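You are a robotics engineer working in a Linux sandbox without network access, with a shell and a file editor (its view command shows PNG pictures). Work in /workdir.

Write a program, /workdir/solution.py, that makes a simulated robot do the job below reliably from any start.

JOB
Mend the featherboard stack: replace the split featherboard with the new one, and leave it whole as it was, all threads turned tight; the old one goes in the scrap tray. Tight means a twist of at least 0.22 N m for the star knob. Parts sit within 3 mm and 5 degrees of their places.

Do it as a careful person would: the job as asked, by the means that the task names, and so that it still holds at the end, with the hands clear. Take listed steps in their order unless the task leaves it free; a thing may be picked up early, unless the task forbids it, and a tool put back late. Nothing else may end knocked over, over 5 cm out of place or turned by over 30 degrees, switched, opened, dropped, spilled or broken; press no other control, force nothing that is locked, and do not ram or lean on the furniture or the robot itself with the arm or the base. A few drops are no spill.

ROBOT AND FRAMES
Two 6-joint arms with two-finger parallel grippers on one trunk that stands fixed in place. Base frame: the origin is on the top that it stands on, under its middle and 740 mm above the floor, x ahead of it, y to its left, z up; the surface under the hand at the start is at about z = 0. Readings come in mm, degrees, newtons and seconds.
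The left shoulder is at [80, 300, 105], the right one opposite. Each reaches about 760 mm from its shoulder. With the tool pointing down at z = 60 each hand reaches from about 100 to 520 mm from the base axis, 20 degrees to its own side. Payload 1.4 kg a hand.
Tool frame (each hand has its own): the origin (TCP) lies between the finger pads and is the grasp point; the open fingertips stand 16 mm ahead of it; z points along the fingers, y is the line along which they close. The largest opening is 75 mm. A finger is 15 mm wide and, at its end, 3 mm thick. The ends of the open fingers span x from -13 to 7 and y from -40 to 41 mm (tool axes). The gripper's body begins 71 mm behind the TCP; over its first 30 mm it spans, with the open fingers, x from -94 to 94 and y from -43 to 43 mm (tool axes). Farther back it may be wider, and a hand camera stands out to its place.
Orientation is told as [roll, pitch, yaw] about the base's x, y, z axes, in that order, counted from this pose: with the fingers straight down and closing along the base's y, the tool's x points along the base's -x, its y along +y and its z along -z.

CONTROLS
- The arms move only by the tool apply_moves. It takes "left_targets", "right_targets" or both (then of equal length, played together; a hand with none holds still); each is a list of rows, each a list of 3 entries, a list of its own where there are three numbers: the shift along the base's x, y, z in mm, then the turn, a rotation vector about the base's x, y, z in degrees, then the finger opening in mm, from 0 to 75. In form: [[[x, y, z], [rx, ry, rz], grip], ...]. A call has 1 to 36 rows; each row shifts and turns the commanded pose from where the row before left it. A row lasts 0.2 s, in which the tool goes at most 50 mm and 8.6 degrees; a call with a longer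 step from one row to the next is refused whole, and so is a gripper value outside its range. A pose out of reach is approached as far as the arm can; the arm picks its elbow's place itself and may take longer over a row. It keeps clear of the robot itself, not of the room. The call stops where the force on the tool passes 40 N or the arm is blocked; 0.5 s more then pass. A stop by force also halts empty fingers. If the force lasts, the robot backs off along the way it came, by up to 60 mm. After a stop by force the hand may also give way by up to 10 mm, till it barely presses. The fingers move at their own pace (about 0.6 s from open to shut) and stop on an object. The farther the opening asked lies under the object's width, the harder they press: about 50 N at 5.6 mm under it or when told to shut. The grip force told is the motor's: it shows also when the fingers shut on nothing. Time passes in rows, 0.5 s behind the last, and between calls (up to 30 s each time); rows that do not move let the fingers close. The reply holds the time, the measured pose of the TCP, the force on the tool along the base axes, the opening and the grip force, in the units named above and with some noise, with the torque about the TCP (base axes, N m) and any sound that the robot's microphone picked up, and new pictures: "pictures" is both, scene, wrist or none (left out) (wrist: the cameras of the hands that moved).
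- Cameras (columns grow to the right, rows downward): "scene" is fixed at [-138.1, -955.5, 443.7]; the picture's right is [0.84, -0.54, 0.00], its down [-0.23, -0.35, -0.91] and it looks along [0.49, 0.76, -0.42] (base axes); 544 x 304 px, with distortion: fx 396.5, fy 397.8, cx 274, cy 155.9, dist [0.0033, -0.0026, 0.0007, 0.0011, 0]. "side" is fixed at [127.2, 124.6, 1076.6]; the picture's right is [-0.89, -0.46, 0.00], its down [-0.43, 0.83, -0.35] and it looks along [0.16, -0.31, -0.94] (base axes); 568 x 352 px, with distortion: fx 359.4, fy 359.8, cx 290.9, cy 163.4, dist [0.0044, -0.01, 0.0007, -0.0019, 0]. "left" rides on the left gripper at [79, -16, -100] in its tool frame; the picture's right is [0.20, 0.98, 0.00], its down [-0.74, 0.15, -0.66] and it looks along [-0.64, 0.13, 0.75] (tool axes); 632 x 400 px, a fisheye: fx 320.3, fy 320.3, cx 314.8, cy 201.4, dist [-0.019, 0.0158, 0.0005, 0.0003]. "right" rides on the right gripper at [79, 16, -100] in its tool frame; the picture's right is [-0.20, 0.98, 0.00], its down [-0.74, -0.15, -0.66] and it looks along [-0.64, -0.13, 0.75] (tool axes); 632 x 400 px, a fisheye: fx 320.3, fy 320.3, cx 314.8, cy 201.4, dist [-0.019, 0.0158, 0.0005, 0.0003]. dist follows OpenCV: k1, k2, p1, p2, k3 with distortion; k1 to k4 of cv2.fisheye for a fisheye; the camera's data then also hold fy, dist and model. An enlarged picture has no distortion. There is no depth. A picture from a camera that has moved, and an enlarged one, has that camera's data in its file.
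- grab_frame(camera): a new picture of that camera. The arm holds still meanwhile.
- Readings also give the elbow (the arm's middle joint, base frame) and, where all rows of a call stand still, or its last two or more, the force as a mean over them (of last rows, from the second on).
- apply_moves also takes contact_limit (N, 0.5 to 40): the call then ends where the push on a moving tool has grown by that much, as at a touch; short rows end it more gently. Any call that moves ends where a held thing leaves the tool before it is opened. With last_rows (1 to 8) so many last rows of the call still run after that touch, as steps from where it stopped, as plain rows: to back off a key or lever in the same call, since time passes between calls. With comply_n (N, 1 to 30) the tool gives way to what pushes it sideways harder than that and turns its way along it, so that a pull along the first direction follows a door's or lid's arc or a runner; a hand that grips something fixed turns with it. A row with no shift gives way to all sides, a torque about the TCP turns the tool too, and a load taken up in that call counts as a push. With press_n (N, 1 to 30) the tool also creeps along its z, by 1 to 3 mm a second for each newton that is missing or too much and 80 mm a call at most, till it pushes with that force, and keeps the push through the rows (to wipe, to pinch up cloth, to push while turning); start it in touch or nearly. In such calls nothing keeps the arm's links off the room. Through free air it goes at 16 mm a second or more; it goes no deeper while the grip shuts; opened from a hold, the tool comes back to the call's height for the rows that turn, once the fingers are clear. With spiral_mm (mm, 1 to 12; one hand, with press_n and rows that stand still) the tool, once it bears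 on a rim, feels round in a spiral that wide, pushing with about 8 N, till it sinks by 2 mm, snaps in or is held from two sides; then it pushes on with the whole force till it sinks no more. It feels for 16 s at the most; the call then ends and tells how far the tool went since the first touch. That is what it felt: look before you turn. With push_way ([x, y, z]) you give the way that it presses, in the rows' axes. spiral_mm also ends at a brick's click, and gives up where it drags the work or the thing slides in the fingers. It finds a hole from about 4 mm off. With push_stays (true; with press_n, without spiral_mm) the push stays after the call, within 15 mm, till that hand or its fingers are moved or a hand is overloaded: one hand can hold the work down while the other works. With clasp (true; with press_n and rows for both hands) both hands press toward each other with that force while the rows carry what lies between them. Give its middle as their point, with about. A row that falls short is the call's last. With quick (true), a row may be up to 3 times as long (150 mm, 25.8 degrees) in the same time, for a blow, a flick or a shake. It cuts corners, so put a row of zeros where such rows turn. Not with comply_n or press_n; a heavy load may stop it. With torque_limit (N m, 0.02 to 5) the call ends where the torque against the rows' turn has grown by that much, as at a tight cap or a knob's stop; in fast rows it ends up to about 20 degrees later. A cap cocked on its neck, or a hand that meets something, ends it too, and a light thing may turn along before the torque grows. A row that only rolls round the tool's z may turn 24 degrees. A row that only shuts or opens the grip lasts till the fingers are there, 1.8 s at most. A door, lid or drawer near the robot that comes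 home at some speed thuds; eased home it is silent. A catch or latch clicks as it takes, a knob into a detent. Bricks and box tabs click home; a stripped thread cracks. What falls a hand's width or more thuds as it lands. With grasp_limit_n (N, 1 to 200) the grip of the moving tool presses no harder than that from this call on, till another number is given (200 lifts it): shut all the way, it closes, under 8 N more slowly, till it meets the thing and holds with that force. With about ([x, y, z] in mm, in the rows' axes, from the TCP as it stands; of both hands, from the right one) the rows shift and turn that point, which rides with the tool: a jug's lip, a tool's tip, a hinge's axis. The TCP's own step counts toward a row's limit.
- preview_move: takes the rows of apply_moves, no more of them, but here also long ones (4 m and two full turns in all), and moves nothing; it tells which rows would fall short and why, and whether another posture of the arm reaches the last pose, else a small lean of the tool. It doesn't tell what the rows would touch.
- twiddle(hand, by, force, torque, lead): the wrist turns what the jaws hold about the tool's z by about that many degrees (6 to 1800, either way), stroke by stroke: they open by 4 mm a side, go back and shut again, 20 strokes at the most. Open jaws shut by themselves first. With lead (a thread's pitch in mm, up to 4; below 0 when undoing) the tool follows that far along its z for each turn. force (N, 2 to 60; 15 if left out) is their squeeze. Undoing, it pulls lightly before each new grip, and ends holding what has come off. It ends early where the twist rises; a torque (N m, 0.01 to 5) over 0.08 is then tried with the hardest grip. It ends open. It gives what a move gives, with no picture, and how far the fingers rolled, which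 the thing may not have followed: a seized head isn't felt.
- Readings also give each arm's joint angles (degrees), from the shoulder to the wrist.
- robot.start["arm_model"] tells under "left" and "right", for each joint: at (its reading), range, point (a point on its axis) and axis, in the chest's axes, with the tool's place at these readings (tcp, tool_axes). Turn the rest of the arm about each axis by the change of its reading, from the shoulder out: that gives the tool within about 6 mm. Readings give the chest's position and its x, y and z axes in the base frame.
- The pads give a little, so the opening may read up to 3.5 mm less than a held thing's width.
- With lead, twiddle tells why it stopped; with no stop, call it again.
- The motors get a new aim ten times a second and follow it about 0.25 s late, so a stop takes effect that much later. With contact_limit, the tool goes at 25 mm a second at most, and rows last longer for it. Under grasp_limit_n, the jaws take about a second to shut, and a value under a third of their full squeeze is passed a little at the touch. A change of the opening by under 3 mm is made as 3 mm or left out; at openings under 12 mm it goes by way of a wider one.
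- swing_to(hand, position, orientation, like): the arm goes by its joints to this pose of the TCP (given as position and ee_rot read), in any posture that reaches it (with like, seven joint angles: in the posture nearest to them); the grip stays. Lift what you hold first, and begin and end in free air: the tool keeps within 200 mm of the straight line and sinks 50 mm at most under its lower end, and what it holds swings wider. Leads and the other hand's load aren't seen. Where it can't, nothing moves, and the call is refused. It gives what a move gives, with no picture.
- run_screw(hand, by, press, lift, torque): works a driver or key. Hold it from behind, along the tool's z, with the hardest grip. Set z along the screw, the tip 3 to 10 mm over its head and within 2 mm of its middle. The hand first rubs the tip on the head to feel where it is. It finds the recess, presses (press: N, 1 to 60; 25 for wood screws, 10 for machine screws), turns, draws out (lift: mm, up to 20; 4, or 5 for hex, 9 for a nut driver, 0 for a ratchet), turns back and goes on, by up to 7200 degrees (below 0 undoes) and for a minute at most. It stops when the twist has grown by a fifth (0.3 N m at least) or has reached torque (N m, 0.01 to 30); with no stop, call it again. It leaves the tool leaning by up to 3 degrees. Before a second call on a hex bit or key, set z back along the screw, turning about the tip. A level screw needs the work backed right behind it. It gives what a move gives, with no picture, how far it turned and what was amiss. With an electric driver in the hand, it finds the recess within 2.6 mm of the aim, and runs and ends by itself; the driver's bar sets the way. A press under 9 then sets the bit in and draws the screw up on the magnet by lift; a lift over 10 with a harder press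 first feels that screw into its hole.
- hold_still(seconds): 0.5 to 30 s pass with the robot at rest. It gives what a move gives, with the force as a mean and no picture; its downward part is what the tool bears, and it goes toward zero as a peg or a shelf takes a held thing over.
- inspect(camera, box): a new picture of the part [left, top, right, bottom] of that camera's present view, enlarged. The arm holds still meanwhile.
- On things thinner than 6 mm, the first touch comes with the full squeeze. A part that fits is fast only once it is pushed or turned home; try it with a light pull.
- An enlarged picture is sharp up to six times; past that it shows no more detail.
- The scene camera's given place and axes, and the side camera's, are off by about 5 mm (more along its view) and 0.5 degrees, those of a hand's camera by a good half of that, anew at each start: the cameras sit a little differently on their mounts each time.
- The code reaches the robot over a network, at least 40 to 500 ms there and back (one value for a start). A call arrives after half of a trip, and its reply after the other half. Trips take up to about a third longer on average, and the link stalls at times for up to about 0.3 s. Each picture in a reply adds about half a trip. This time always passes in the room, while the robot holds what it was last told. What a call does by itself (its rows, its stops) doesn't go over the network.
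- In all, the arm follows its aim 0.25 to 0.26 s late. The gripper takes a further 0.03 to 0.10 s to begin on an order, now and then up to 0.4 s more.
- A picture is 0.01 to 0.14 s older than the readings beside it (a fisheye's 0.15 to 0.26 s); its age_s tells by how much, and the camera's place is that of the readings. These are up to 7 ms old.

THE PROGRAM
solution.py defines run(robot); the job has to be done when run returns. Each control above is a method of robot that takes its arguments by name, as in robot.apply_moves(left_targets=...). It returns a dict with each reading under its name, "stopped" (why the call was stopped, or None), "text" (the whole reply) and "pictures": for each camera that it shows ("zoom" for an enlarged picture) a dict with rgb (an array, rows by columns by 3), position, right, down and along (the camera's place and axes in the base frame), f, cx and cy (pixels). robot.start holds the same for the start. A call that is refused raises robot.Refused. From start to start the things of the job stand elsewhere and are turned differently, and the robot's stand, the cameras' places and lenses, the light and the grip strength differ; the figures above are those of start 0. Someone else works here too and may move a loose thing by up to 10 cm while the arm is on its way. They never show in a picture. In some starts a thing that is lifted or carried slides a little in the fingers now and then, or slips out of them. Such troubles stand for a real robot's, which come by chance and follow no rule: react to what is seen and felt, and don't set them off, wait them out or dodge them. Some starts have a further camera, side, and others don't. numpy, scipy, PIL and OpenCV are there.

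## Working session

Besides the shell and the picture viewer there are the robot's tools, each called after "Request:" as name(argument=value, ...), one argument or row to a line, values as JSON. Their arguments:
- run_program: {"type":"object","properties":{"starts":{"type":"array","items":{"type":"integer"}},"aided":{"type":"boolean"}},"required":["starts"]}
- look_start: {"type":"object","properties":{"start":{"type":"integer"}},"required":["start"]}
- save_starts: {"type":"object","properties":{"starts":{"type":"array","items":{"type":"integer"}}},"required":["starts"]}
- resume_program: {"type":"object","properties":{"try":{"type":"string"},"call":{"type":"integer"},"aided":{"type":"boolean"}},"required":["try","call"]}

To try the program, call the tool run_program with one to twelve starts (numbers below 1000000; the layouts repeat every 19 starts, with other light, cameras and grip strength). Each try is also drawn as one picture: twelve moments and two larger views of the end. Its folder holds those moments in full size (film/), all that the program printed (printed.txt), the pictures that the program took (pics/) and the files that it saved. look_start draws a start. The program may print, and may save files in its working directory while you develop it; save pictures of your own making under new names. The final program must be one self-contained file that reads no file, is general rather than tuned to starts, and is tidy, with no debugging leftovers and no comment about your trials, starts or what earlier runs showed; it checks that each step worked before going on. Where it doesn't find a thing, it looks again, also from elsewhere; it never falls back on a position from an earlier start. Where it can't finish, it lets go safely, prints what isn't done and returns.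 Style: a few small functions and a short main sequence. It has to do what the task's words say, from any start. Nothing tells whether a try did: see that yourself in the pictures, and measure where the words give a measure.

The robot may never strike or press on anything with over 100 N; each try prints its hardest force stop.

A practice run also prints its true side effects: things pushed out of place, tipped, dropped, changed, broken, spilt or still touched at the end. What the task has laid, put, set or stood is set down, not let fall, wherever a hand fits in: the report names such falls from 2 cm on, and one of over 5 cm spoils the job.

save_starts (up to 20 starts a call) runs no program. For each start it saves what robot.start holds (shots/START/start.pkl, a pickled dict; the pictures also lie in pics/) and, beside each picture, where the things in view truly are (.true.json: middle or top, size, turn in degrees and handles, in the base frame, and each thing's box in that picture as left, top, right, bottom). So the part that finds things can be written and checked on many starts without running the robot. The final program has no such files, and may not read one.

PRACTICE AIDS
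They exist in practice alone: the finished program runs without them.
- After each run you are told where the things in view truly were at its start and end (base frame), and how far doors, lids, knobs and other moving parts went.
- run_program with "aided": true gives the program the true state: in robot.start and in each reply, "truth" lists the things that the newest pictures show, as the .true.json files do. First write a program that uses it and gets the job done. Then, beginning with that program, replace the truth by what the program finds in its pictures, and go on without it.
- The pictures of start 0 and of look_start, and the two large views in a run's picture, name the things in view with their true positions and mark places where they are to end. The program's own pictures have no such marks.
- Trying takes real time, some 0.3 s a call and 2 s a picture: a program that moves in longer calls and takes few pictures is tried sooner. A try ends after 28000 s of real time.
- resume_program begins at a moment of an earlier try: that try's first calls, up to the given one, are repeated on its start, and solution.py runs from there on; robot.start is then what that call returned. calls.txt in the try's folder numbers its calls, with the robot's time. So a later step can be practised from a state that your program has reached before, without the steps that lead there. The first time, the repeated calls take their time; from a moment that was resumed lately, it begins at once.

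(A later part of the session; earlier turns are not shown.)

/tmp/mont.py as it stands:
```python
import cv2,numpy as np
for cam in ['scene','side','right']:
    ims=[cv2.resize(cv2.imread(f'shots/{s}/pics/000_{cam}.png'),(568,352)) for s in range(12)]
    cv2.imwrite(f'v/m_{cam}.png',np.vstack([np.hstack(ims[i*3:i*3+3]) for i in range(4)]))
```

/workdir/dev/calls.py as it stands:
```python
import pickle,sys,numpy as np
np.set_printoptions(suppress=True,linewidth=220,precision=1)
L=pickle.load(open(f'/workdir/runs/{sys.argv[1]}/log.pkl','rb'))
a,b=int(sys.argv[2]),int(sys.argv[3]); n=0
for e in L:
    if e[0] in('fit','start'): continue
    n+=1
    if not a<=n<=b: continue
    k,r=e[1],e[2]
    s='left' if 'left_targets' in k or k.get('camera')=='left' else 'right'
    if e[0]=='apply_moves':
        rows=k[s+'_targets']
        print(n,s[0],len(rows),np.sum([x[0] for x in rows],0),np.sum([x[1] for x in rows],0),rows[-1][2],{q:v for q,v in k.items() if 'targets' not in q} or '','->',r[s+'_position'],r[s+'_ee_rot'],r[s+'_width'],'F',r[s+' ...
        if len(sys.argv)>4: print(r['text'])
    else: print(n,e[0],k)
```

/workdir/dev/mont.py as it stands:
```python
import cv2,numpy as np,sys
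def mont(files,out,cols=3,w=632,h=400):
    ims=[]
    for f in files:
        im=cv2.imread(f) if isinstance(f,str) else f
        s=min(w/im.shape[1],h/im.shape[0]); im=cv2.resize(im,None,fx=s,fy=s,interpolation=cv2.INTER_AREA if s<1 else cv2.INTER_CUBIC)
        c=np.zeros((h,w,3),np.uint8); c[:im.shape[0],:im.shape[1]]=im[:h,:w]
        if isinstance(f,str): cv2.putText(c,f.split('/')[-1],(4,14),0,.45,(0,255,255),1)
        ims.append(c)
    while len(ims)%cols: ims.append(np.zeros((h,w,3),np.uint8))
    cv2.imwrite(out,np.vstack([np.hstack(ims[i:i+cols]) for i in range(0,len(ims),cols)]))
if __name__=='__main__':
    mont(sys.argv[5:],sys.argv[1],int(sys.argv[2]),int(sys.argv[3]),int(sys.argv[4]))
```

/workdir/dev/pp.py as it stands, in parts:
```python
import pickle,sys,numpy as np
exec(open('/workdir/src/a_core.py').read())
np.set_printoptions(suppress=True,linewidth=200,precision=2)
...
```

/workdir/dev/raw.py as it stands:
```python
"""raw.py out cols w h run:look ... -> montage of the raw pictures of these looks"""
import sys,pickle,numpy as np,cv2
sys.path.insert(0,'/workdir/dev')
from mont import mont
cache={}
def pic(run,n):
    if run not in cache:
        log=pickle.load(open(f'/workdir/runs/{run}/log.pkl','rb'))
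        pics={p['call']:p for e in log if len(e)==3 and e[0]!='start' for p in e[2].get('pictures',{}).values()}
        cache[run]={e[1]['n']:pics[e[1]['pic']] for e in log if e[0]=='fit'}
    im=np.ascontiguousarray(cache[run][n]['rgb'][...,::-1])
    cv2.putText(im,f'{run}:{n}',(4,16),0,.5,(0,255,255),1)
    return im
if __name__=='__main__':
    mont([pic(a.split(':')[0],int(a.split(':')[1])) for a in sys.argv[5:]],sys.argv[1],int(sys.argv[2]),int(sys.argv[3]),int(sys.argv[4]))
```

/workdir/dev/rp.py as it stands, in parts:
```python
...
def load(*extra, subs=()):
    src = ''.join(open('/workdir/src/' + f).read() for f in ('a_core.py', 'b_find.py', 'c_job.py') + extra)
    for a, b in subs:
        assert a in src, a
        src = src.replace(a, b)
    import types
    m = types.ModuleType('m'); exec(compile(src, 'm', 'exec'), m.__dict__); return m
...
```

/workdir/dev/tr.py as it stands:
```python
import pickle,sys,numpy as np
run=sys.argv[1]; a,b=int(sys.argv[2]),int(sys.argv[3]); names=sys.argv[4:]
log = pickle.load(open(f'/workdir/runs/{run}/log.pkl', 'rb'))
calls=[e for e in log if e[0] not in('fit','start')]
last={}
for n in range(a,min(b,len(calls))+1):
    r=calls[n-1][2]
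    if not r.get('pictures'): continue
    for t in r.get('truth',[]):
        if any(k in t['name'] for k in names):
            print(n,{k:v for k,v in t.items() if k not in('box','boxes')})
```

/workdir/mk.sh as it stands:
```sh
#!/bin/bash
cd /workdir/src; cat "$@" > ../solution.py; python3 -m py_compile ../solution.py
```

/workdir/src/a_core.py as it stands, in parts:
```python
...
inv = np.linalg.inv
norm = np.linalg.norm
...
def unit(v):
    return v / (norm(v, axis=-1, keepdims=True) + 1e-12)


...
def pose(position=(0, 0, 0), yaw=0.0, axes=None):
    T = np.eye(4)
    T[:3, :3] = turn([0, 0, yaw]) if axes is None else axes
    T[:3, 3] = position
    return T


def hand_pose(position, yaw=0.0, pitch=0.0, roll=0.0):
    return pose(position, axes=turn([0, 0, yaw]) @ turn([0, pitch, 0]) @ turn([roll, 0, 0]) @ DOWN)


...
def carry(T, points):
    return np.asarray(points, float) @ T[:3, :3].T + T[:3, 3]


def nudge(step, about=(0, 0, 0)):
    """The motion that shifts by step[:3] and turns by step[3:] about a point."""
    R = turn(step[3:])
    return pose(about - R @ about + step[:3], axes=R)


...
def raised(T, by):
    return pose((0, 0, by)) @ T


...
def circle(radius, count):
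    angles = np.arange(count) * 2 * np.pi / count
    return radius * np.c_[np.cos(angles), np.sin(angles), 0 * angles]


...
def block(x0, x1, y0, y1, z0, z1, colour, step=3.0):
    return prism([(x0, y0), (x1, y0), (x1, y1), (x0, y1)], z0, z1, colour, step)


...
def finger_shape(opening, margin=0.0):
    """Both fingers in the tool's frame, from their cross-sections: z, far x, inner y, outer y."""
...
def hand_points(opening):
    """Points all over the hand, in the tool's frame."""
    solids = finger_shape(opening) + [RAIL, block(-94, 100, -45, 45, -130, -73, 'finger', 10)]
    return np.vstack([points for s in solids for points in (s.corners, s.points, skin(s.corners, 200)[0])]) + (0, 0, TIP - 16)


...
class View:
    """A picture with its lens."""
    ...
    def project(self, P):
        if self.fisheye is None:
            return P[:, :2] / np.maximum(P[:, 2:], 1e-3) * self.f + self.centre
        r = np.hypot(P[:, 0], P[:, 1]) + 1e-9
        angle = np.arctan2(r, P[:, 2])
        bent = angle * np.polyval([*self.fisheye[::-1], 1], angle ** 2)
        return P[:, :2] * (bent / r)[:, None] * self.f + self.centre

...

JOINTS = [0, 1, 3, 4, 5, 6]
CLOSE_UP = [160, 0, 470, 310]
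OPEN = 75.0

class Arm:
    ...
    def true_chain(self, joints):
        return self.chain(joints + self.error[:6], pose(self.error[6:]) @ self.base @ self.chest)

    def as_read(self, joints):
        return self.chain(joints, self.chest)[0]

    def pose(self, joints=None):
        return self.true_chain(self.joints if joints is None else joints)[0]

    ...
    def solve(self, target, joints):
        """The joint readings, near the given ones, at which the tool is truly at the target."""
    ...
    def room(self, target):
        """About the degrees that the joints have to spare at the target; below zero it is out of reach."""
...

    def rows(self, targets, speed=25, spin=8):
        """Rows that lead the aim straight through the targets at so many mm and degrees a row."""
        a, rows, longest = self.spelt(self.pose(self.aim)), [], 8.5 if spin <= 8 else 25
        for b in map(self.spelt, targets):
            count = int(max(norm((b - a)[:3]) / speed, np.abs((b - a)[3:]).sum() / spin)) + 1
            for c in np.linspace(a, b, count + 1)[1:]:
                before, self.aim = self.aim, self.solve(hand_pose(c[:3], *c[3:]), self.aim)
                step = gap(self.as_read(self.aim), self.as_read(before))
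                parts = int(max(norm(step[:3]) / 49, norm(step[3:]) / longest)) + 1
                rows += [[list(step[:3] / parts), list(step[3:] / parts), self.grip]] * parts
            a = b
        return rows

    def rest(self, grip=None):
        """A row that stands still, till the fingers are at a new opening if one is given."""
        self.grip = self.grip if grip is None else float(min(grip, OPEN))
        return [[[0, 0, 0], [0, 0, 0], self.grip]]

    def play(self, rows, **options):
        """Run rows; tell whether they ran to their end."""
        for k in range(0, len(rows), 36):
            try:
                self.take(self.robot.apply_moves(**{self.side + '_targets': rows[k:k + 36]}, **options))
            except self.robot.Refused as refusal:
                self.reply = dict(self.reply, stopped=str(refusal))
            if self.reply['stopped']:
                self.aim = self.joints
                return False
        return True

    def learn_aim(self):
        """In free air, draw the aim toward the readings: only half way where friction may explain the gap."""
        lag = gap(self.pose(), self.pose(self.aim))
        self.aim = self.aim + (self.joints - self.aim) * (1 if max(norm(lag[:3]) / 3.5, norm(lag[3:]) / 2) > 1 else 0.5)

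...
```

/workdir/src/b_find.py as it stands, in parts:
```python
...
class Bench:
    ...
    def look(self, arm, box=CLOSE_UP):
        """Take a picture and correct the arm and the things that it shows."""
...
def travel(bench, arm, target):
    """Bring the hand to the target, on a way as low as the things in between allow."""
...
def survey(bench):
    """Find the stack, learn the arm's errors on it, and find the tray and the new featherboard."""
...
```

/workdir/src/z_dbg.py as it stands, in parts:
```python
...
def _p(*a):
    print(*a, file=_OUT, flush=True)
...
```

```bash
cd /workdir; python3 - <<'E'
import pickle,numpy as np,sys
sys.path.insert(0,'dev')
from rp import *
m=load()
np.set_printoptions(suppress=True,precision=2)
log=pickle.load(open('runs/026_start31/log.pkl','rb'))
calls=[e for e in log if len(e)==3 and e[0]!='start']
n=0
for i,e in enumerate(calls,1):
    r=e[2]
    if i>800 and 'right_contact_force' in r and np.linalg.norm(r['right_contact_force'])>6 and n<5:
        F=np.array(r['right_contact_force']);t=np.array(r['right_torque'])*1000; n+=1
        p=np.cross(F,t)/(F@F); ro,pi,ya=r['right_ee_rot']; H=m.hand_pose(r['right_position'],ya,pi,ro)
        print(i,F,t,'closest pt (tool)',H[:3,:3].T@p,'dir',H[:3,:3].T@F/np.linalg.norm(F),r['right_joint angles'],r['right_elbow'])
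E
python3 dev/raw.py v/a.png 3 520 400 026_start31:245 026_start31:246 026_start31:247
```

```text
819 [ 1.9 -5.8 11.6] [-1100.  -720.  -200.] closest pt (tool) [-94.07  11.71 -36.13] dir [ 0.34 -0.14 -0.93] [-41.6, 23.6, 0.0, 125.4, 77.4, 78.8, 13.3] [153.9, -383.9, 347.0]
855 [ 0.  -4.8  7.7] [-810. -670. -330.] closest pt (tool) [-106.96   32.89  -46.43] dir [ 0.3 -0.3 -0.9] [-41.8, 23.6, 0.0, 125.1, 77.1, 78.9, 13.4] [154.1, -383.8, 347.2]
882 [ 1.  -6.4  9.8] [-1010.  -710.  -400.] closest pt (tool) [-102.02   25.38  -33.83] dir [ 0.25 -0.24 -0.94] [-41.8, 23.5, 0.0, 125.3, 77.0, 78.9, 13.4] [152.9, -382.9, 346.7]
894 [ 2.6 -3.7  9.3] [-990. -650. -100.] closest pt (tool) [-106.59    9.43  -40.67] dir [ 0.36 -0.   -0.93] [-41.7, 23.4, 0.0, 125.4, 77.0, 79.1, 13.2] [153.2, -383.0, 347.0]
```

View /workdir/v/a.png

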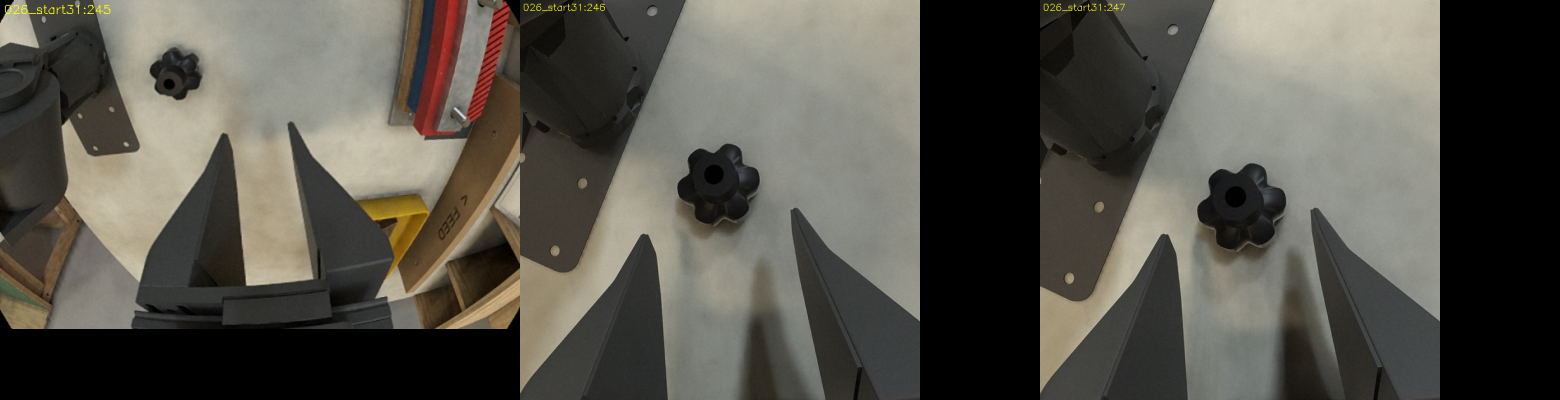

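```bash
cd /workdir; cat > src/x13.py <<'E'


def mend(bench):
    survey(bench)
    arm = bench.worker
    for opening in (58, 0):
        arm.rest(opening)
        for yaw, pitch, roll in [(90,0,0),(90, 30, 0), (90, 42, 0), (90, 55, 0), (-90, -35, 0), (-90, -48, 0), (-90, -60, 0), (0, 0, 35), (0, 0, 50), (0, 0, -50), (60, 35, 30), (60, 35, -30), (-60, -35, 30), (-60, -35, -30)][::1 if opening else 3]:
            H = hand_pose((-105, -20, 0), yaw, pitch, roll)
            low = carry(H, hand_points(opening))[:, 2].min()
            H = raised(H, -low)
            if arm.room(raised(H, 30)) < 2:
                _p('no room', yaw, pitch, roll); continue
            try:
                travel(bench, arm, raised(H, 30))
            except Trouble as e:
                _p('trouble', e); continue
            bench.look(arm, None)
            arm.play(arm.rows([raised(H, -12)], 4) + arm.rest())
            bench.look(arm, None)
            P = arm.pose(); pts = carry(P, hand_points(opening)); k = pts[:, 2].argmin()
            F, t = np.array(arm.reply['right_contact_force']), np.array(arm.reply['right_torque']) * 1000
            R = arm.as_read(arm.joints)[:3, :3]
            _p('TOUCH', opening, (yaw, pitch, roll), 'down(tool)', (-P[2, :3]).round(3), f'z {P[2, 3]:.1f} model clearance {pts[k, 2]:.1f}', hand_points(opening)[k].round(), 'F', F, 'line', (R.T @ np.cross(F, t) / (F @ F)).round(), (R.T @ unit(F)).round(2))
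            arm.play(arm.rows([raised(H, 40)], 8) + arm.rest()); arm.learn_aim()
E
./mk.sh a_core.py b_find.py c_job.py x13.py z_dbg.py
```

```text
(no output)
```

Request:
run_program(
  starts=[36],
  aided=true,
)

```text
start 36: the program ran to its end; ended at 178 s after 83 calls; force stops 1, the hardest at 44 N; side effects: none; picture: runs/027_start36/film.png
truly, at the start (base frame, mm): new featherboard middle [274.0, 57.0, 7.0], turned -12.0 degrees; spacer block middle [350.0, -250.0, 29.0], turned -90.0 degrees; red featherboard middle [359.0, -250.0, 45.0], turned -90.0 degrees; clamp bar middle [350.0, -250.0, 56.0], turned -90.0 degrees; star knob middle [350.0, -210.0, 73.0], turned -90.0 degrees; star knob middle [350.0, -290.0, 73.0], turned -90.0 degrees; split featherboard middle [359.0, -250.0, 13.0], turned -90.0 degrees; scrap tray top [345.0, -540.0, 4.0], turned -90.0 degrees; leaflet middle [666.0, -265.0, 133.0], turned -98.0 degrees; scrap tray middle [345.0, -540.0, 16.0], turned -90.0 degrees
truly, at the end (base frame, mm): new featherboard middle [274.0, 57.0, 7.0], turned -12.0 degrees; spacer block middle [350.0, -250.0, 29.0], turned -90.0 degrees; red featherboard middle [359.0, -250.0, 45.0], turned -90.0 degrees; clamp bar middle [350.0, -250.0, 56.0], turned -90.0 degrees; star knob middle [350.0, -210.0, 74.0], turned 134.0 degrees; star knob middle [350.0, -290.0, 74.0], turned 52.0 degrees; split featherboard middle [359.0, -250.0, 13.0], turned -90.0 degrees; scrap tray top [345.0, -540.0, 4.0], turned -90.0 degrees; scrap tray middle [345.0, -540.0, 16.0], turned -90.0 degrees; leaflet middle [666.0, -265.0, 133.0], turned -98.0 degrees
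The stack is mended and the split featherboard is in the scrap tray.
```

```bash
cd /workdir; grep "TOUCH\|no room\|trouble" runs/027_start36/dbg.txt
```

```text
TOUCH 58 (90, 0, 0) down(tool) [-0.002  0.006  1.   ] z 19.0 model clearance 0.3 [-5. 32. 18.] F [-0.2  1.5 14.8] line [-9. 33.  1.] [-0.13 -0.02 -0.99]
TOUCH 58 (90, 30, 0) down(tool) [-0.51  -0.008  0.86 ] z 20.3 model clearance 1.6 [ -5. -32.  18.] F [ 0.3  6.7 12.1] line [-9. 32. -0.] [-0.01 -0.02 -1.  ]
TOUCH 58 (90, 42, 0) down(tool) [-0.663 -0.01   0.749] z 26.0 model clearance 8.5 [ -5. -32.  18.] F [ 1.1  2.9 18.4] line [-97.  16. -58.] [ 0.51 -0.03 -0.86]
TOUCH 58 (90, 55, 0) down(tool) [-0.825 -0.015  0.565] z 50.3 model clearance 11.9 [-94. -45. -70.] F [-0.4  4.9 17.7] line [-86.   3. -67.] [ 0.62  0.07 -0.78]
no room -90 -35 0
no room -90 -48 0
no room -90 -60 0
TOUCH 58 (0, 0, 35) down(tool) [-0.069 -0.593  0.802] z 34.0 model clearance 0.1 [ -5. -32.  18.] F [-0.4 -0.8  6.1] line [ 11. -15.  -7.] [ 0.07  0.49 -0.87]
TOUCH 58 (0, 0, 50) down(tool) [-0.007 -0.766  0.643] z 36.3 model clearance -0.7 [-80. -95. -56.] F [-0.1 -5.6 10.6] line [ -7. -27. -11.] [-0.04  0.38 -0.92]
TOUCH 58 (0, 0, -50) down(tool) [0.074 0.821 0.566] z 95.8 model clearance 48.9 [ 12.  95. -56.] F [-0.1  0.7  0.9] line [-4. -7.  2.] [ 0.02 -0.28 -0.96]
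no room 60 35 30
TOUCH 58 (60, 35, -30) down(tool) [-0.575  0.402  0.712] z 39.3 model clearance -4.7 [-80.  95. -56.] F [2.3 0.7 6.7] line [-75.  40. -72.] [ 0.34 -0.62 -0.7 ]
no room -60 -35 30
TOUCH 58 (-60, -35, -30) down(tool) [0.583 0.396 0.71 ] z 29.3 model clearance -0.3 [ 7. 32. 18.] F [-1.3  2.4  8.1] line [-20.  42. -17.] [-0.25 -0.46 -0.85]
TOUCH 0 (90, 0, 0) down(tool) [0.313 0.275 0.909] z 40.7 model clearance 21.0 [ 7.  3. 18.] F [-0.4 -0.3 -0.4] line [-24.   7.  49.] [ 0.86 -0.23  0.45]
TOUCH 0 (90, 55, 0) down(tool) [-0.829  0.007  0.559] z 50.5 model clearance 11.6 [-94.  45. -70.] F [ 2.9  4.7 16.2] line [-85.  15. -71.] [ 0.62 -0.14 -0.77]
no room -90 -60 0
TOUCH 0 (0, 0, -50) down(tool) [-0.035  0.765  0.643] z 30.7 model clearance -8.4 [-80.  95. -56.] F [-5.7  1.6  2.6] line [-44.   4. -94.] [ 0.9  -0.08 -0.43]
no room -60 -35 30
```

```bash
cd /workdir; grep -n "STOPPED\|call " runs/027_start36/dbg.txt | cut -c1-220; python3 dev/calls.py 027_start36 36 56 | grep -v grab | cut -c1-170; python3 dev/tr.py 027_start36 20 83 star | awk '{k=$0; sub(/^[0-9]+ /,"",k); if(!(k in s)) print; s[k]=1}' | cut -c1-120
```

```text
27:  call 35 right hand out of reach, approached as far as the arm can: row 4 (row 4: joint 4 at its end (1 is at the shoulder); short by 6.0 mm and 3.0 degrees)
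34:  call 40 right hand out of reach, approached as far as the arm can: row 2 (row 2: joint 4 at its end (1 is at the shoulder); short by 6.0 mm and 0.0 degrees)
41:  call 50 right hand out of reach, approached as far as the arm can: row 15 (row 15: joint 4 at its end (1 is at the shoulder); short by 1.0 mm and 5.0 degrees)
43:  call 52 apply_moves STOPPED: stopped in row 24 (right hand): the force on the tool passed its limit at 44 N (the readings are from after the stop); the commanded pose is now the measured one
51:  call 60 right hand out of reach, approached as far as the arm can: row 25 (row 25: joint 4 at its end (1 is at the shoulder); short by 1.0 mm and 4.0 degrees)
55:  call 65 right hand out of reach, approached as far as the arm can: row 1 (row 1: joint 4 at its end (1 is at the shoulder); short by 15.0 mm and 0.0 degrees)
57:  call 67 right hand out of reach, approached as far as the arm can: row 13 (row 13: the arm would meet the robot's body; short by 2.0 mm and 4.0 degrees)
60:  call 70 right hand out of reach, approached as far as the arm can: row 22 (row 22: joint 4 at its end (1 is at the shoulder); short by 6.0 mm and 3.0 degrees)
65:  call 75 right hand out of reach, approached as far as the arm can: row 2 (row 2: joint 4 at its end (1 is at the shoulder); short by 7.0 mm and 0.0 degrees)
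71:  call 81 right hand out of reach, approached as far as the arm can: row 4 (row 4: joint 4 at its end (1 is at the shoulder); short by 3.0 mm and 0.0 degrees)
72:  call 82 right hand out of reach, approached as far as the arm can: row 1 (row 1: joint 4 at its end (1 is at the shoulder); short by 7.0 mm and 0.0 degrees)
73:  call 83 right hand out of reach, approached as far as the arm can: row 1 (row 1: joint 4 at its end (1 is at the shoulder); short by 6.0 mm and 0.0 degrees)
37 r 26 [  -0.1   -0.8 -100.4] [-10.    0.1  -0.1] 58.0  -> [242.6, -264.9, 41.9] [4.9, 53.6, 94.4] 58.0 F [-0.4, 4.9, 17.7] Tz -0.17 81.2 
39 r 8 [-0.1 -0.3 52.9] [-0.  0. -0.] 58.0  -> [240.4, -268.0, 69.4] [3.7, 53.4, 93.2] 58.0 F [-0.5, -0.6, 0.3] Tz 0.01 84.1 
40 r 30 [ 5.3 -5.7 -8.8] [  56.2  -17.9 -104.1] 58.0  -> [241.8, -267.4, 98.3] [3.6, 53.3, 93.2] 58.0 F [0.5, 0.5, -1.5] Tz 0.01 85.3 
42 r 24 [  4.1  -7.3 -79.5] [  56.3  -18.  -104.2] 58.0  -> [230.2, -268.2, 30.6] [36.9, 0.4, 0.5] 57.8 F [-0.4, -0.8, 6.1] Tz -0.02 91.5 
44 r 8 [-0.9  0.4 51.6] [-0.   0.5 -0. ] 58.0  -> [243.3, -273.0, 70.9] [35.3, -3.3, 0.7] 58.0 F [-1.1, 0.6, 0.3] Tz -0.04 94.5 
45 r 6 [ 0.1 -1.1 -8.8] [14.7 -0.5  0.6] 58.0  -> [244.2, -276.3, 64.8] [49.7, -4.2, 0.5] 58.0 F [0.1, -0.4, 1.2] Tz -0.04 96.4 
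47 r 12 [ -0.4   3.5 -42.5] [0.2 0.3 0.4] 58.0  -> [244.2, -274.1, 32.4] [50.1, -3.2, 0.0] 57.6 F [-0.1, -5.6, 10.6] Tz -0.01 100.2 
49 r 8 [-0.4  0.2 51.7] [0.  0.3 0. ] 58.0  -> [243.5, -271.3, 71.6] [50.2, -3.4, 0.8] 58.0 F [1.2, -2.3, 0.9] Tz 0.02 103.3 
50 r 18 [-3.9  4.1 -9.5] [-98.8   1.8  -2. ] 58.0  -> [239.1, -269.2, 109.1] [-44.0, 1.3, 1.2] 58.0 F [0.0, -0.2, -0.5] Tz -0.02 107.1 
52 r 24 [ -0.3   1.4 -88.3] [-4.6  0.4 -0.3] 58.0  -> [239.1, -275.6, 92.8] [-54.3, -2.2, 3.3] 58.0 F [-0.1, 0.7, 0.9] Tz 0.02 113.3 stopped in row 24 (right hand): the f
54 r 4 [ -0.8   6.6 -19.3] [ 5.4  4.3 -2.6] 58.0  -> [238.9, -271.8, 89.7] [-50.0, 0.5, 1.5] 57.3 F [-5.5, 0.9, 15.1] Tz 0.5 115.4 
55 r 19 [  0.8   3.4 -18.8] [-0.3 38.5 54. ] 58.0  -> [241.0, -263.6, 46.4] [-26.0, 37.4, 61.1] 58.5 F [0.7, 0.3, 0.1] Tz 0.03 120.0 
21 {'name': 'star knob', 'centre': [350.0, -210.0, 73.0], 'size': [39.0, 39.0, 27.0], 'yaw': -90.0, 'tilt': 0, 'foot_top
21 {'name': 'star knob', 'centre': [350.0, -290.0, 73.0], 'size': [39.0, 39.0, 27.0], 'yaw': -90.0, 'tilt': 0, 'foot_top
43 {'name': 'star knob', 'centre': [350.0, -210.0, 74.0], 'size': [39.0, 39.0, 27.0], 'yaw': 76.0, 'tilt': 0, 'foot_top_
43 {'name': 'star knob', 'centre': [350.0, -290.0, 74.0], 'size': [39.0, 39.0, 27.0], 'yaw': 51.0, 'tilt': 0, 'foot_top_
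53 {'name': 'star knob', 'centre': [350.0, -210.0, 74.0], 'size': [39.0, 39.0, 27.0], 'yaw': 78.0, 'tilt': 0, 'foot_top_
56 {'name': 'star knob', 'centre': [350.0, -210.0, 74.0], 'size': [39.0, 39.0, 27.0], 'yaw': 64.0, 'tilt': 0, 'foot_top_
63 {'name': 'star knob', 'centre': [350.0, -290.0, 74.0], 'size': [39.0, 39.0, 27.0], 'yaw': 52.0, 'tilt': 0, 'foot_top_
78 {'name': 'star knob', 'centre': [350.0, -210.0, 74.0], 'size': [39.0, 39.0, 27.0], 'yaw': 140.0, 'tilt': 0, 'foot_top
```

View /workdir/runs/027_start36/film.png

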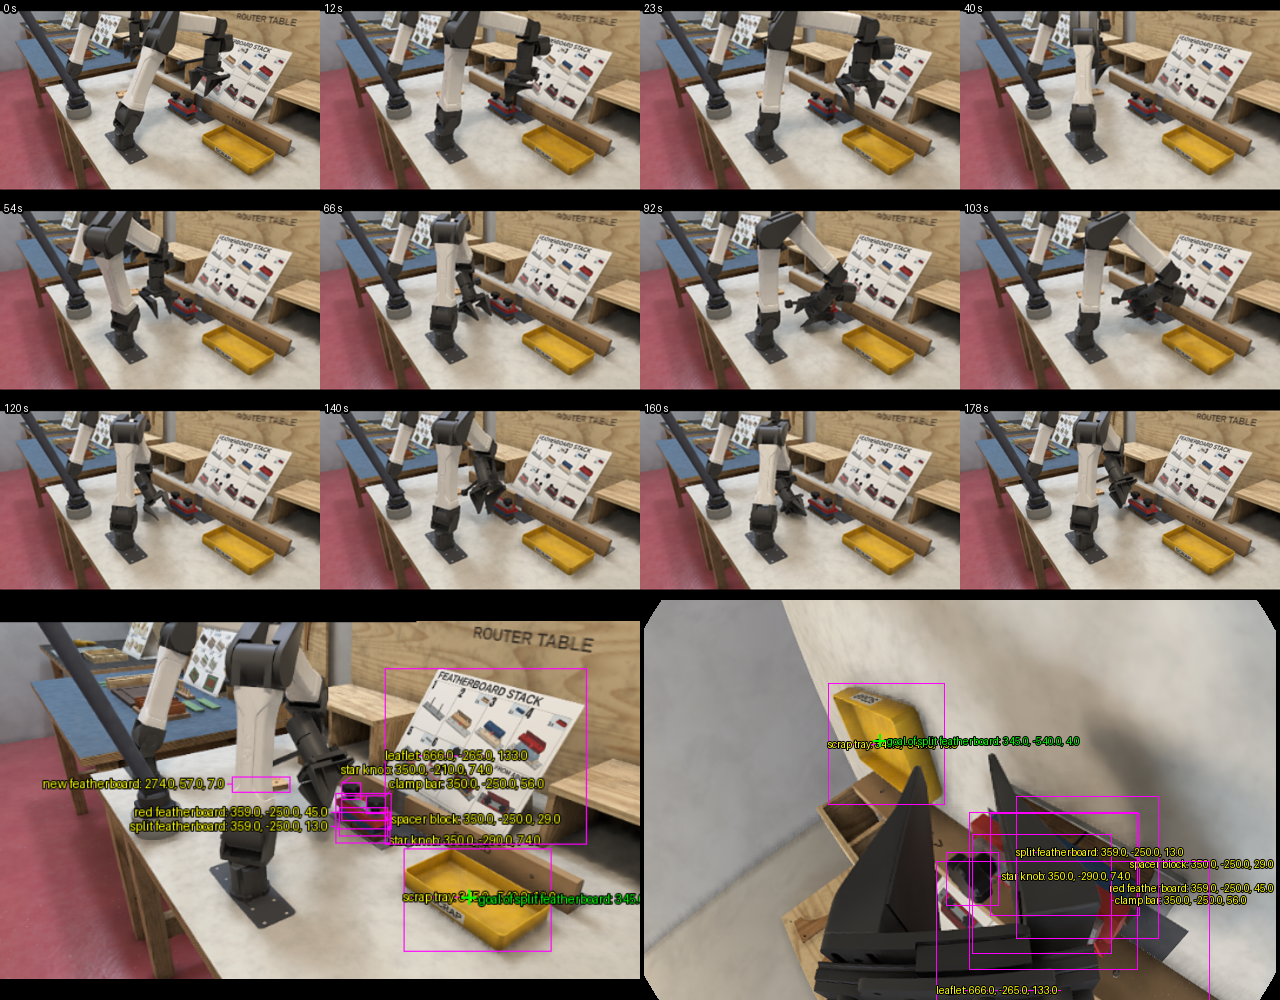

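```bash
cd /workdir; python3 - <<'E'
import pickle
log=pickle.load(open('runs/027_start36/log.pkl','rb'))
calls=[e for e in log if len(e)==3 and e[0]!='start']
r=calls[39][2]; print(r['text'][:900]); print([k for k in r if k not in ('text',)])
E
python3 - <<'E'
p='/workdir/src/a_core.py'; s=open(p).read()
s=s.replace('''    def rows(self, targets, speed=25, spin=8):''','''    def within_reach(self, target):
        """Joints for the target; where the wrist cannot bend that far, the fingers lean outward instead."""
        joints = self.solve(target, self.aim)
        for _ in range(8):
            over = joints[WRIST] - self.limits[WRIST, 1] + 1.5
            if over > 0.5:
                target = nudge(np.r_[0, 0, 0, -over * self.true_chain(joints)[1][WRIST]], target[:3, 3]) @ target
                joints = self.solve(target, joints)
        return joints

    def rows(self, targets, speed=25, spin=8):''')
s=s.replace("before, self.aim = self.aim, self.solve(hand_pose(c[:3], *c[3:]), self.aim)","before, self.aim = self.aim, self.within_reach(hand_pose(c[:3], *c[3:]))")
s=s.replace("JOINTS = [0, 1, 3, 4, 5, 6]\n","JOINTS = [0, 1, 3, 4, 5, 6]\nWRIST = 3\n")
s=s.replace('''            if self.reply['stopped']:
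                self.aim''','''            if 'out of reach' in self.reply['text']:
                self.reply = dict(self.reply, stopped='out of reach', text='')
            if self.reply['stopped']:
                self.aim''')
open(p,'w').write(s)
E
cat > src/x13.py <<'E'


def mend(bench):
    survey(bench)
    arm = bench.worker
    lens = arm.robot.start['pictures']['scene']
    cam = pose(lens['position'], axes=np.array([lens['right'], lens['down'], lens['along']]).T)
    for k, (yaw, opening) in enumerate([(-32, 58), (-122, 58), (58, 0)]):
        arm.rest(opening)
        travel(bench, arm, hand_pose((-130, -200, 100), yaw))
        H = arm.as_read(arm.joints)
        u, v = View(lens).project(carry(inv(cam) @ H, [(0, 0, -90)]))[0]
        pic = arm.robot.inspect(camera='scene', box=[int(u - 75), max(int(v - 70), 0), int(u + 75), int(v + 70)])['pictures']['zoom']
        im = np.ascontiguousarray(pic['rgb'][..., ::-1]); cv2.imwrite(f'raw{k}.png', im)
        c = pose(pic['position'], axes=np.array([pic['right'], pic['down'], pic['along']]).T)
        pickle.dump((pic, H, opening), open(f'hand{k}.pkl', 'wb'))
    for opening, tests in ((58, [(0, -35, 0), (0, -48, 0), (0, -60, 0), (-50, 0, 60), (-50, 0, -60), (40, 42, 0), (40, 36, 0), (0, -35, 35)]), (0, [(-50, 0, 60), (-50, 0, -60), (40, 50, 0)])):
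        arm.rest(opening)
        for yaw, pitch, roll in tests:
            H = hand_pose((-110, 250, 0), yaw + 54, pitch, roll)
            low = carry(H, hand_points(opening))[:, 2].min()
            H = raised(H, -low)
            if arm.room(raised(H, 30)) < 2:
                _p('no room', yaw, pitch, roll); continue
            try:
                travel(bench, arm, raised(H, 30))
            except Trouble as e:
                _p('trouble', e); continue
            bench.look(arm, None)
            arm.play(arm.rows([raised(H, -14)], 4) + arm.rest())
            bench.look(arm, None)
            P = arm.pose(); pts = carry(P, hand_points(opening)); k = pts[:, 2].argmin()
            F, t = np.array(arm.reply['right_contact_force']), np.array(arm.reply['right_torque']) * 1000
            R = arm.as_read(arm.joints)[:3, :3]
            _p('TOUCH', opening, (yaw, pitch, roll), 'down(tool)', (-P[2, :3]).round(3), f'z {P[2, 3]:.1f} model clearance {pts[k, 2]:.1f}', hand_points(opening)[k].round(), 'F', F, 'line', (R.T @ np.cross(F, t) / (F @ F)).round(), (R.T @ unit(F)).round(2))
            arm.play(arm.rows([raised(H, 40)], 8) + arm.rest()); arm.learn_aim()
E
./mk.sh a_core.py b_find.py c_job.py x13.py z_dbg.py
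```

```text
time: 85.3
left_position: [397.2, 297.3, 113.4]
left_ee_rot: [-0.1, 1.4, 0.0]
left_contact_force: [0.6, 0.2, 0.2]
left_torque: [0.03, 0.0, 0.0]
left_width: 75.0
left_finger_force: 0.1
left_joint angles: [0.3, 25.8, 0.0, 75.7, 79.8, 89.9, 0.4]
left_elbow: [194.9, 299.0, 342.9]
right_position: [241.8, -267.4, 98.3]
right_ee_rot: [3.6, 53.3, 93.2]
right_contact_force: [0.5, 0.5, -1.5]
right_torque: [0.03, -0.04, 0.01]
right_width: 58.0
right_finger_force: 0.0
right_joint angles: [46.3, 19.4, 0.0, 117.9, 87.6, 122.7, -31.2]
right_elbow: [133.9, -222.0, 354.1]
right hand out of reach, approached as far as the arm can: row 2 (row 2: joint 4 at its end (1 is at the shoulder); short by 6.0 mm and 0.0 degrees)
right joints allow a turn about the tool's z of: [30.0, -10.0]
chest position: [-0.1, -0.1, 104.9]
chest axes: [[1.0, 0.0, 0.0], [0.0, 1.0, 0.0], [0.0, 0.0, 1.0]]
['stopped', 'time', 'left_position', 'left_ee_rot', 'left_contact_force', 'left_torque', 'left_width', 'left_finger_force', 'left_joint angles', 'left_elbow', 'right_position', 'right_ee_rot', 'right_contact_force', 'right_torque', 'right_width', 'right_finger_force', 'right_joint angles', 'right_elbow', 'right hand out of reach, approached as far as the arm can', "right joints allow a turn about the tool's z of", 'chest position', 'chest axes', 'truth', 'pictures']
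```

Request:
run_program(
  starts=[39],
  aided=true,
)

```text
start 39: the program ran to its end; ended at 134 s after 61 calls; force stops 0; side effects: none; picture: runs/028_start39/film.png
truly, at the start (base frame, mm): new featherboard middle [259.0, -264.0, 7.0], turned 99.0 degrees; spacer block middle [350.0, -250.0, 29.0], turned -90.0 degrees; red featherboard middle [359.0, -250.0, 45.0], turned -90.0 degrees; clamp bar middle [350.0, -250.0, 56.0], turned -90.0 degrees; star knob middle [350.0, -210.0, 73.0], turned -90.0 degrees; star knob middle [350.0, -290.0, 73.0], turned -90.0 degrees; split featherboard middle [359.0, -250.0, 13.0], turned -90.0 degrees; scrap tray top [345.0, -540.0, 4.0], turned -90.0 degrees; scrap tray middle [345.0, -540.0, 16.0], turned -90.0 degrees; leaflet middle [703.0, -261.0, 133.0], turned -89.0 degrees
truly, at the end (base frame, mm): new featherboard middle [216.0, -182.0, 7.0], turned 98.0 degrees; spacer block middle [350.0, -250.0, 29.0], turned -90.0 degrees; red featherboard middle [359.0, -250.0, 45.0], turned -90.0 degrees; clamp bar middle [350.0, -250.0, 56.0], turned -90.0 degrees; star knob middle [350.0, -210.0, 73.0], turned -90.0 degrees; star knob middle [350.0, -290.0, 73.0], turned -90.0 degrees; split featherboard middle [359.0, -250.0, 13.0], turned -90.0 degrees; scrap tray top [345.0, -540.0, 4.0], turned -90.0 degrees; scrap tray middle [345.0, -540.0, 16.0], turned -90.0 degrees; leaflet middle [703.0, -261.0, 133.0], turned -89.0 degrees
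The stack is mended and the split featherboard is in the scrap tray.
```

```bash
cd /workdir; grep "TOUCH\|no room\|trouble\|call " runs/028_start39/dbg.txt | cut -c1-200; python3 - <<'E'
import sys,pickle; sys.path.insert(0,'/workdir/dev')
from rp import *
from mont import mont
m=load(); ims=[]
for k in range(3):
    pic,H,op=pickle.load(open(f'/workdir/runs/028_start39/hand{k}.pkl','rb'))
    c=m.pose(pic['position'],axes=np.array([pic['right'],pic['down'],pic['along']]).T)
    im=np.ascontiguousarray(pic['rgb'][...,::-1]); im=np.uint8(255*(im/255.)**.6)
    pts=np.vstack([s.points for s in m.finger_shape(op)+[m.RAIL,m.block(-94,100,-45,45,-130,-73,'finger',10)]])
    o=im.copy()
    for u in m.View(pic).project(m.carry(m.inv(c)@H,pts)): cv2.circle(o,tuple(np.int32(u)),1,(0,255,0),-1)
    ims+=[im,o]
mont(ims[::2]+ims[1::2],'/workdir/v/a.png',3,520,480)
E
```

```text
TOUCH 58 (0, -35, 0) down(tool) [0.576 0.001 0.817] z 21.8 model clearance 2.8 [ 7. 32. 18.] F [-3.1 -7.2 15.5] line [ 4. 29. -3.] [-0.12 -0.1  -0.99]
TOUCH 58 (0, -48, 0) down(tool) [0.755 0.001 0.655] z 19.5 model clearance -9.8 [100.  45. -70.] F [-1.5 -1.6  3.2] line [13. 14. -2.] [-0.23  0.07 -0.97]
TOUCH 58 (0, -60, 0) down(tool) [0.868 0.001 0.496] z 38.5 model clearance -13.4 [100.  45. -70.] F [-1.3 -2.4  8.2] line [ 125.   14. -108.] [-0.65 -0.04 -0.76]
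TOUCH 58 (-50, 0, 60) down(tool) [ 0.002 -0.868  0.497] z 43.0 model clearance -11.3 [ 12. -95. -56.] F [0.  0.1 0. ] line [-97.  85. -58.] [-0.07  0.51  0.86]
no room -50 0 -60
no room 40 42 0
no room 40 36 0
TOUCH 58 (0, -35, 35) down(tool) [ 0.581 -0.484  0.654] z 33.6 model clearance -0.2 [100. -45. -70.] F [ 0.4 -4.8 10.2] line [  1. -30. -11.] [-0.25  0.33 -0.91]
TOUCH 0 (-50, 0, 60) down(tool) [-0.001 -0.864  0.503] z 40.5 model clearance -13.2 [-80. -95. -56.] F [-0.3 -0.6  0.6] line [  8. -18.  -1.] [ 0.4   0.24 -0.89]
no room -50 0 -60
no room 40 50 0
```

View /workdir/v/a.png

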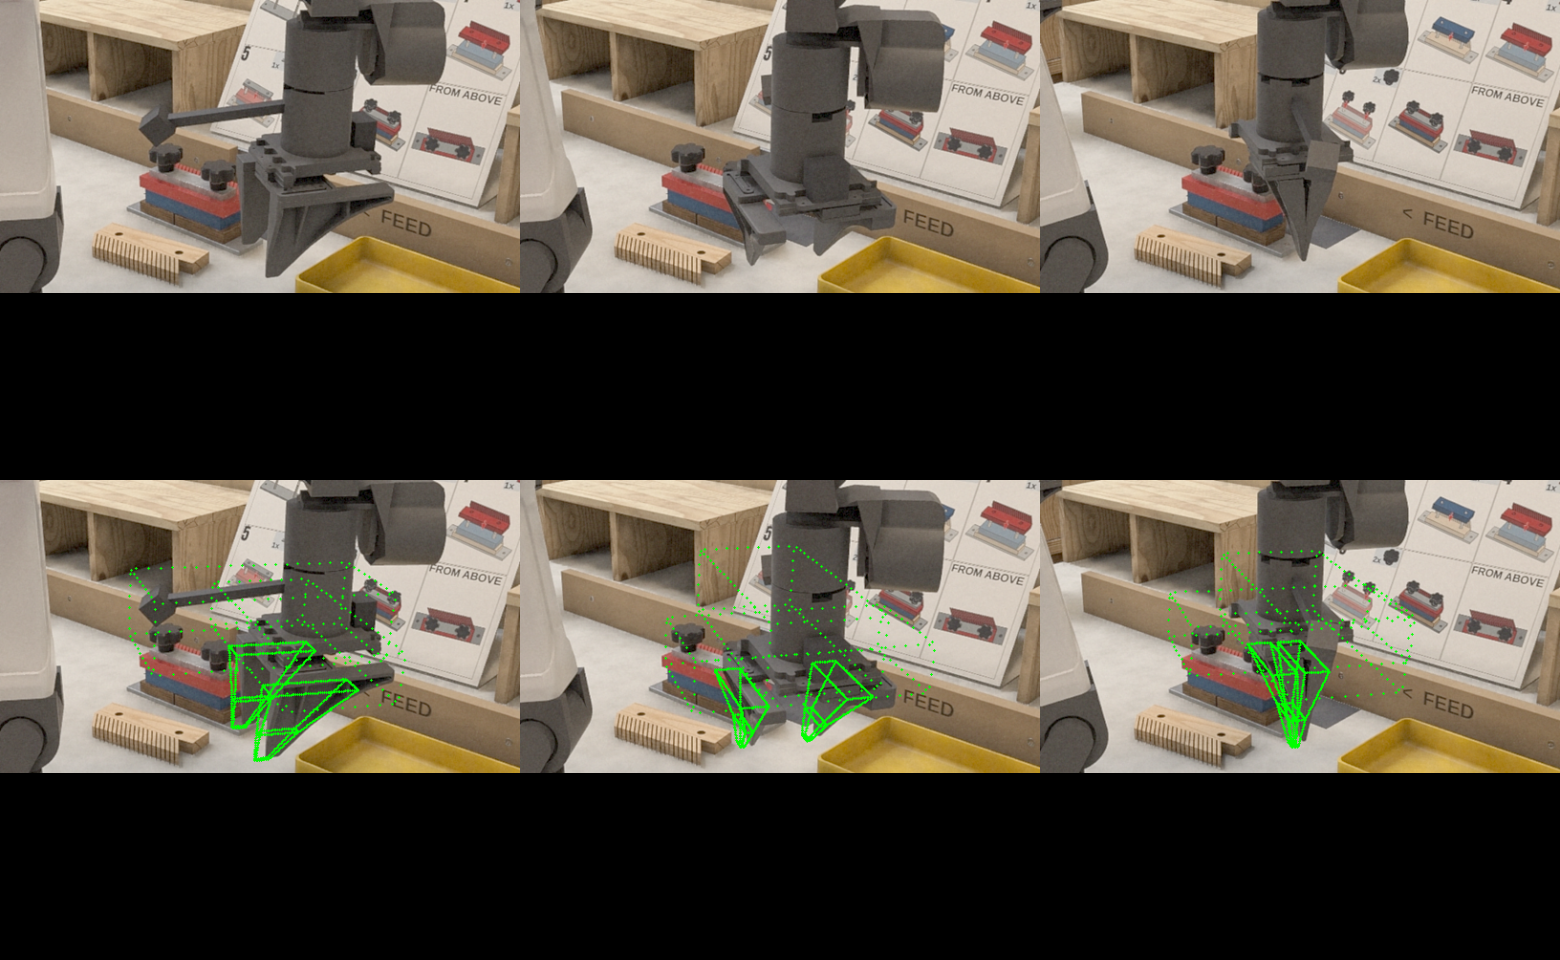

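```bash
cd /workdir; ls; ls src dev; wc -l src/*; cat mk.sh
```

```text
__pycache__
dev
mk.sh
pics
runs
shots
solution.py
src
src_old1
src_old2
src_old3
src_old4
start0
v
dev:
a_core_v1.py
ba.pkl
ba.py
calls.py
core.py
e1.py
f1.py
f2.py
f3.py
ff.py
fing0.py
fing1.py
fing2.py
fkchk.py
geo.py
jl.py
k1.py
kerr.py
kin.py
l1.py
lg.py
lg.sh
m1.py
m2.py
m3.py
m4.py
mont.py
o1.py
ov0.py
p1.py
pp.py
r1.py
r2.py
r3.py
r4.py
r5.py
r6.py
raw.py
reach.py
rect0.py
rp.py
s1.py
s2.py
t1.py
tr.py

src:
a_core.py
b_find.py
c_job.py
x0.py
x1.py
x10.py
x11.py
x12.py
x13.py
x2.py
x3.py
x4.py
x5.py
x6.py
x7.py
x8.py
x9.py
y_drop.py
z_dbg.py
   643 src/a_core.py
   514 src/b_find.py
   450 src/c_job.py
    26 src/x0.py
    45 src/x1.py
    14 src/x10.py
    25 src/x11.py
    20 src/x12.py
    36 src/x13.py
    28 src/x2.py
    24 src/x3.py
    43 src/x4.py
    16 src/x5.py
    19 src/x6.py
    45 src/x7.py
    24 src/x8.py
    33 src/x9.py
    44 src/y_drop.py
   119 src/z_dbg.py
  2168 total
#!/bin/bash
cd /workdir/src; cat "$@" > ../solution.py; python3 -m py_compile ../solution.py
```

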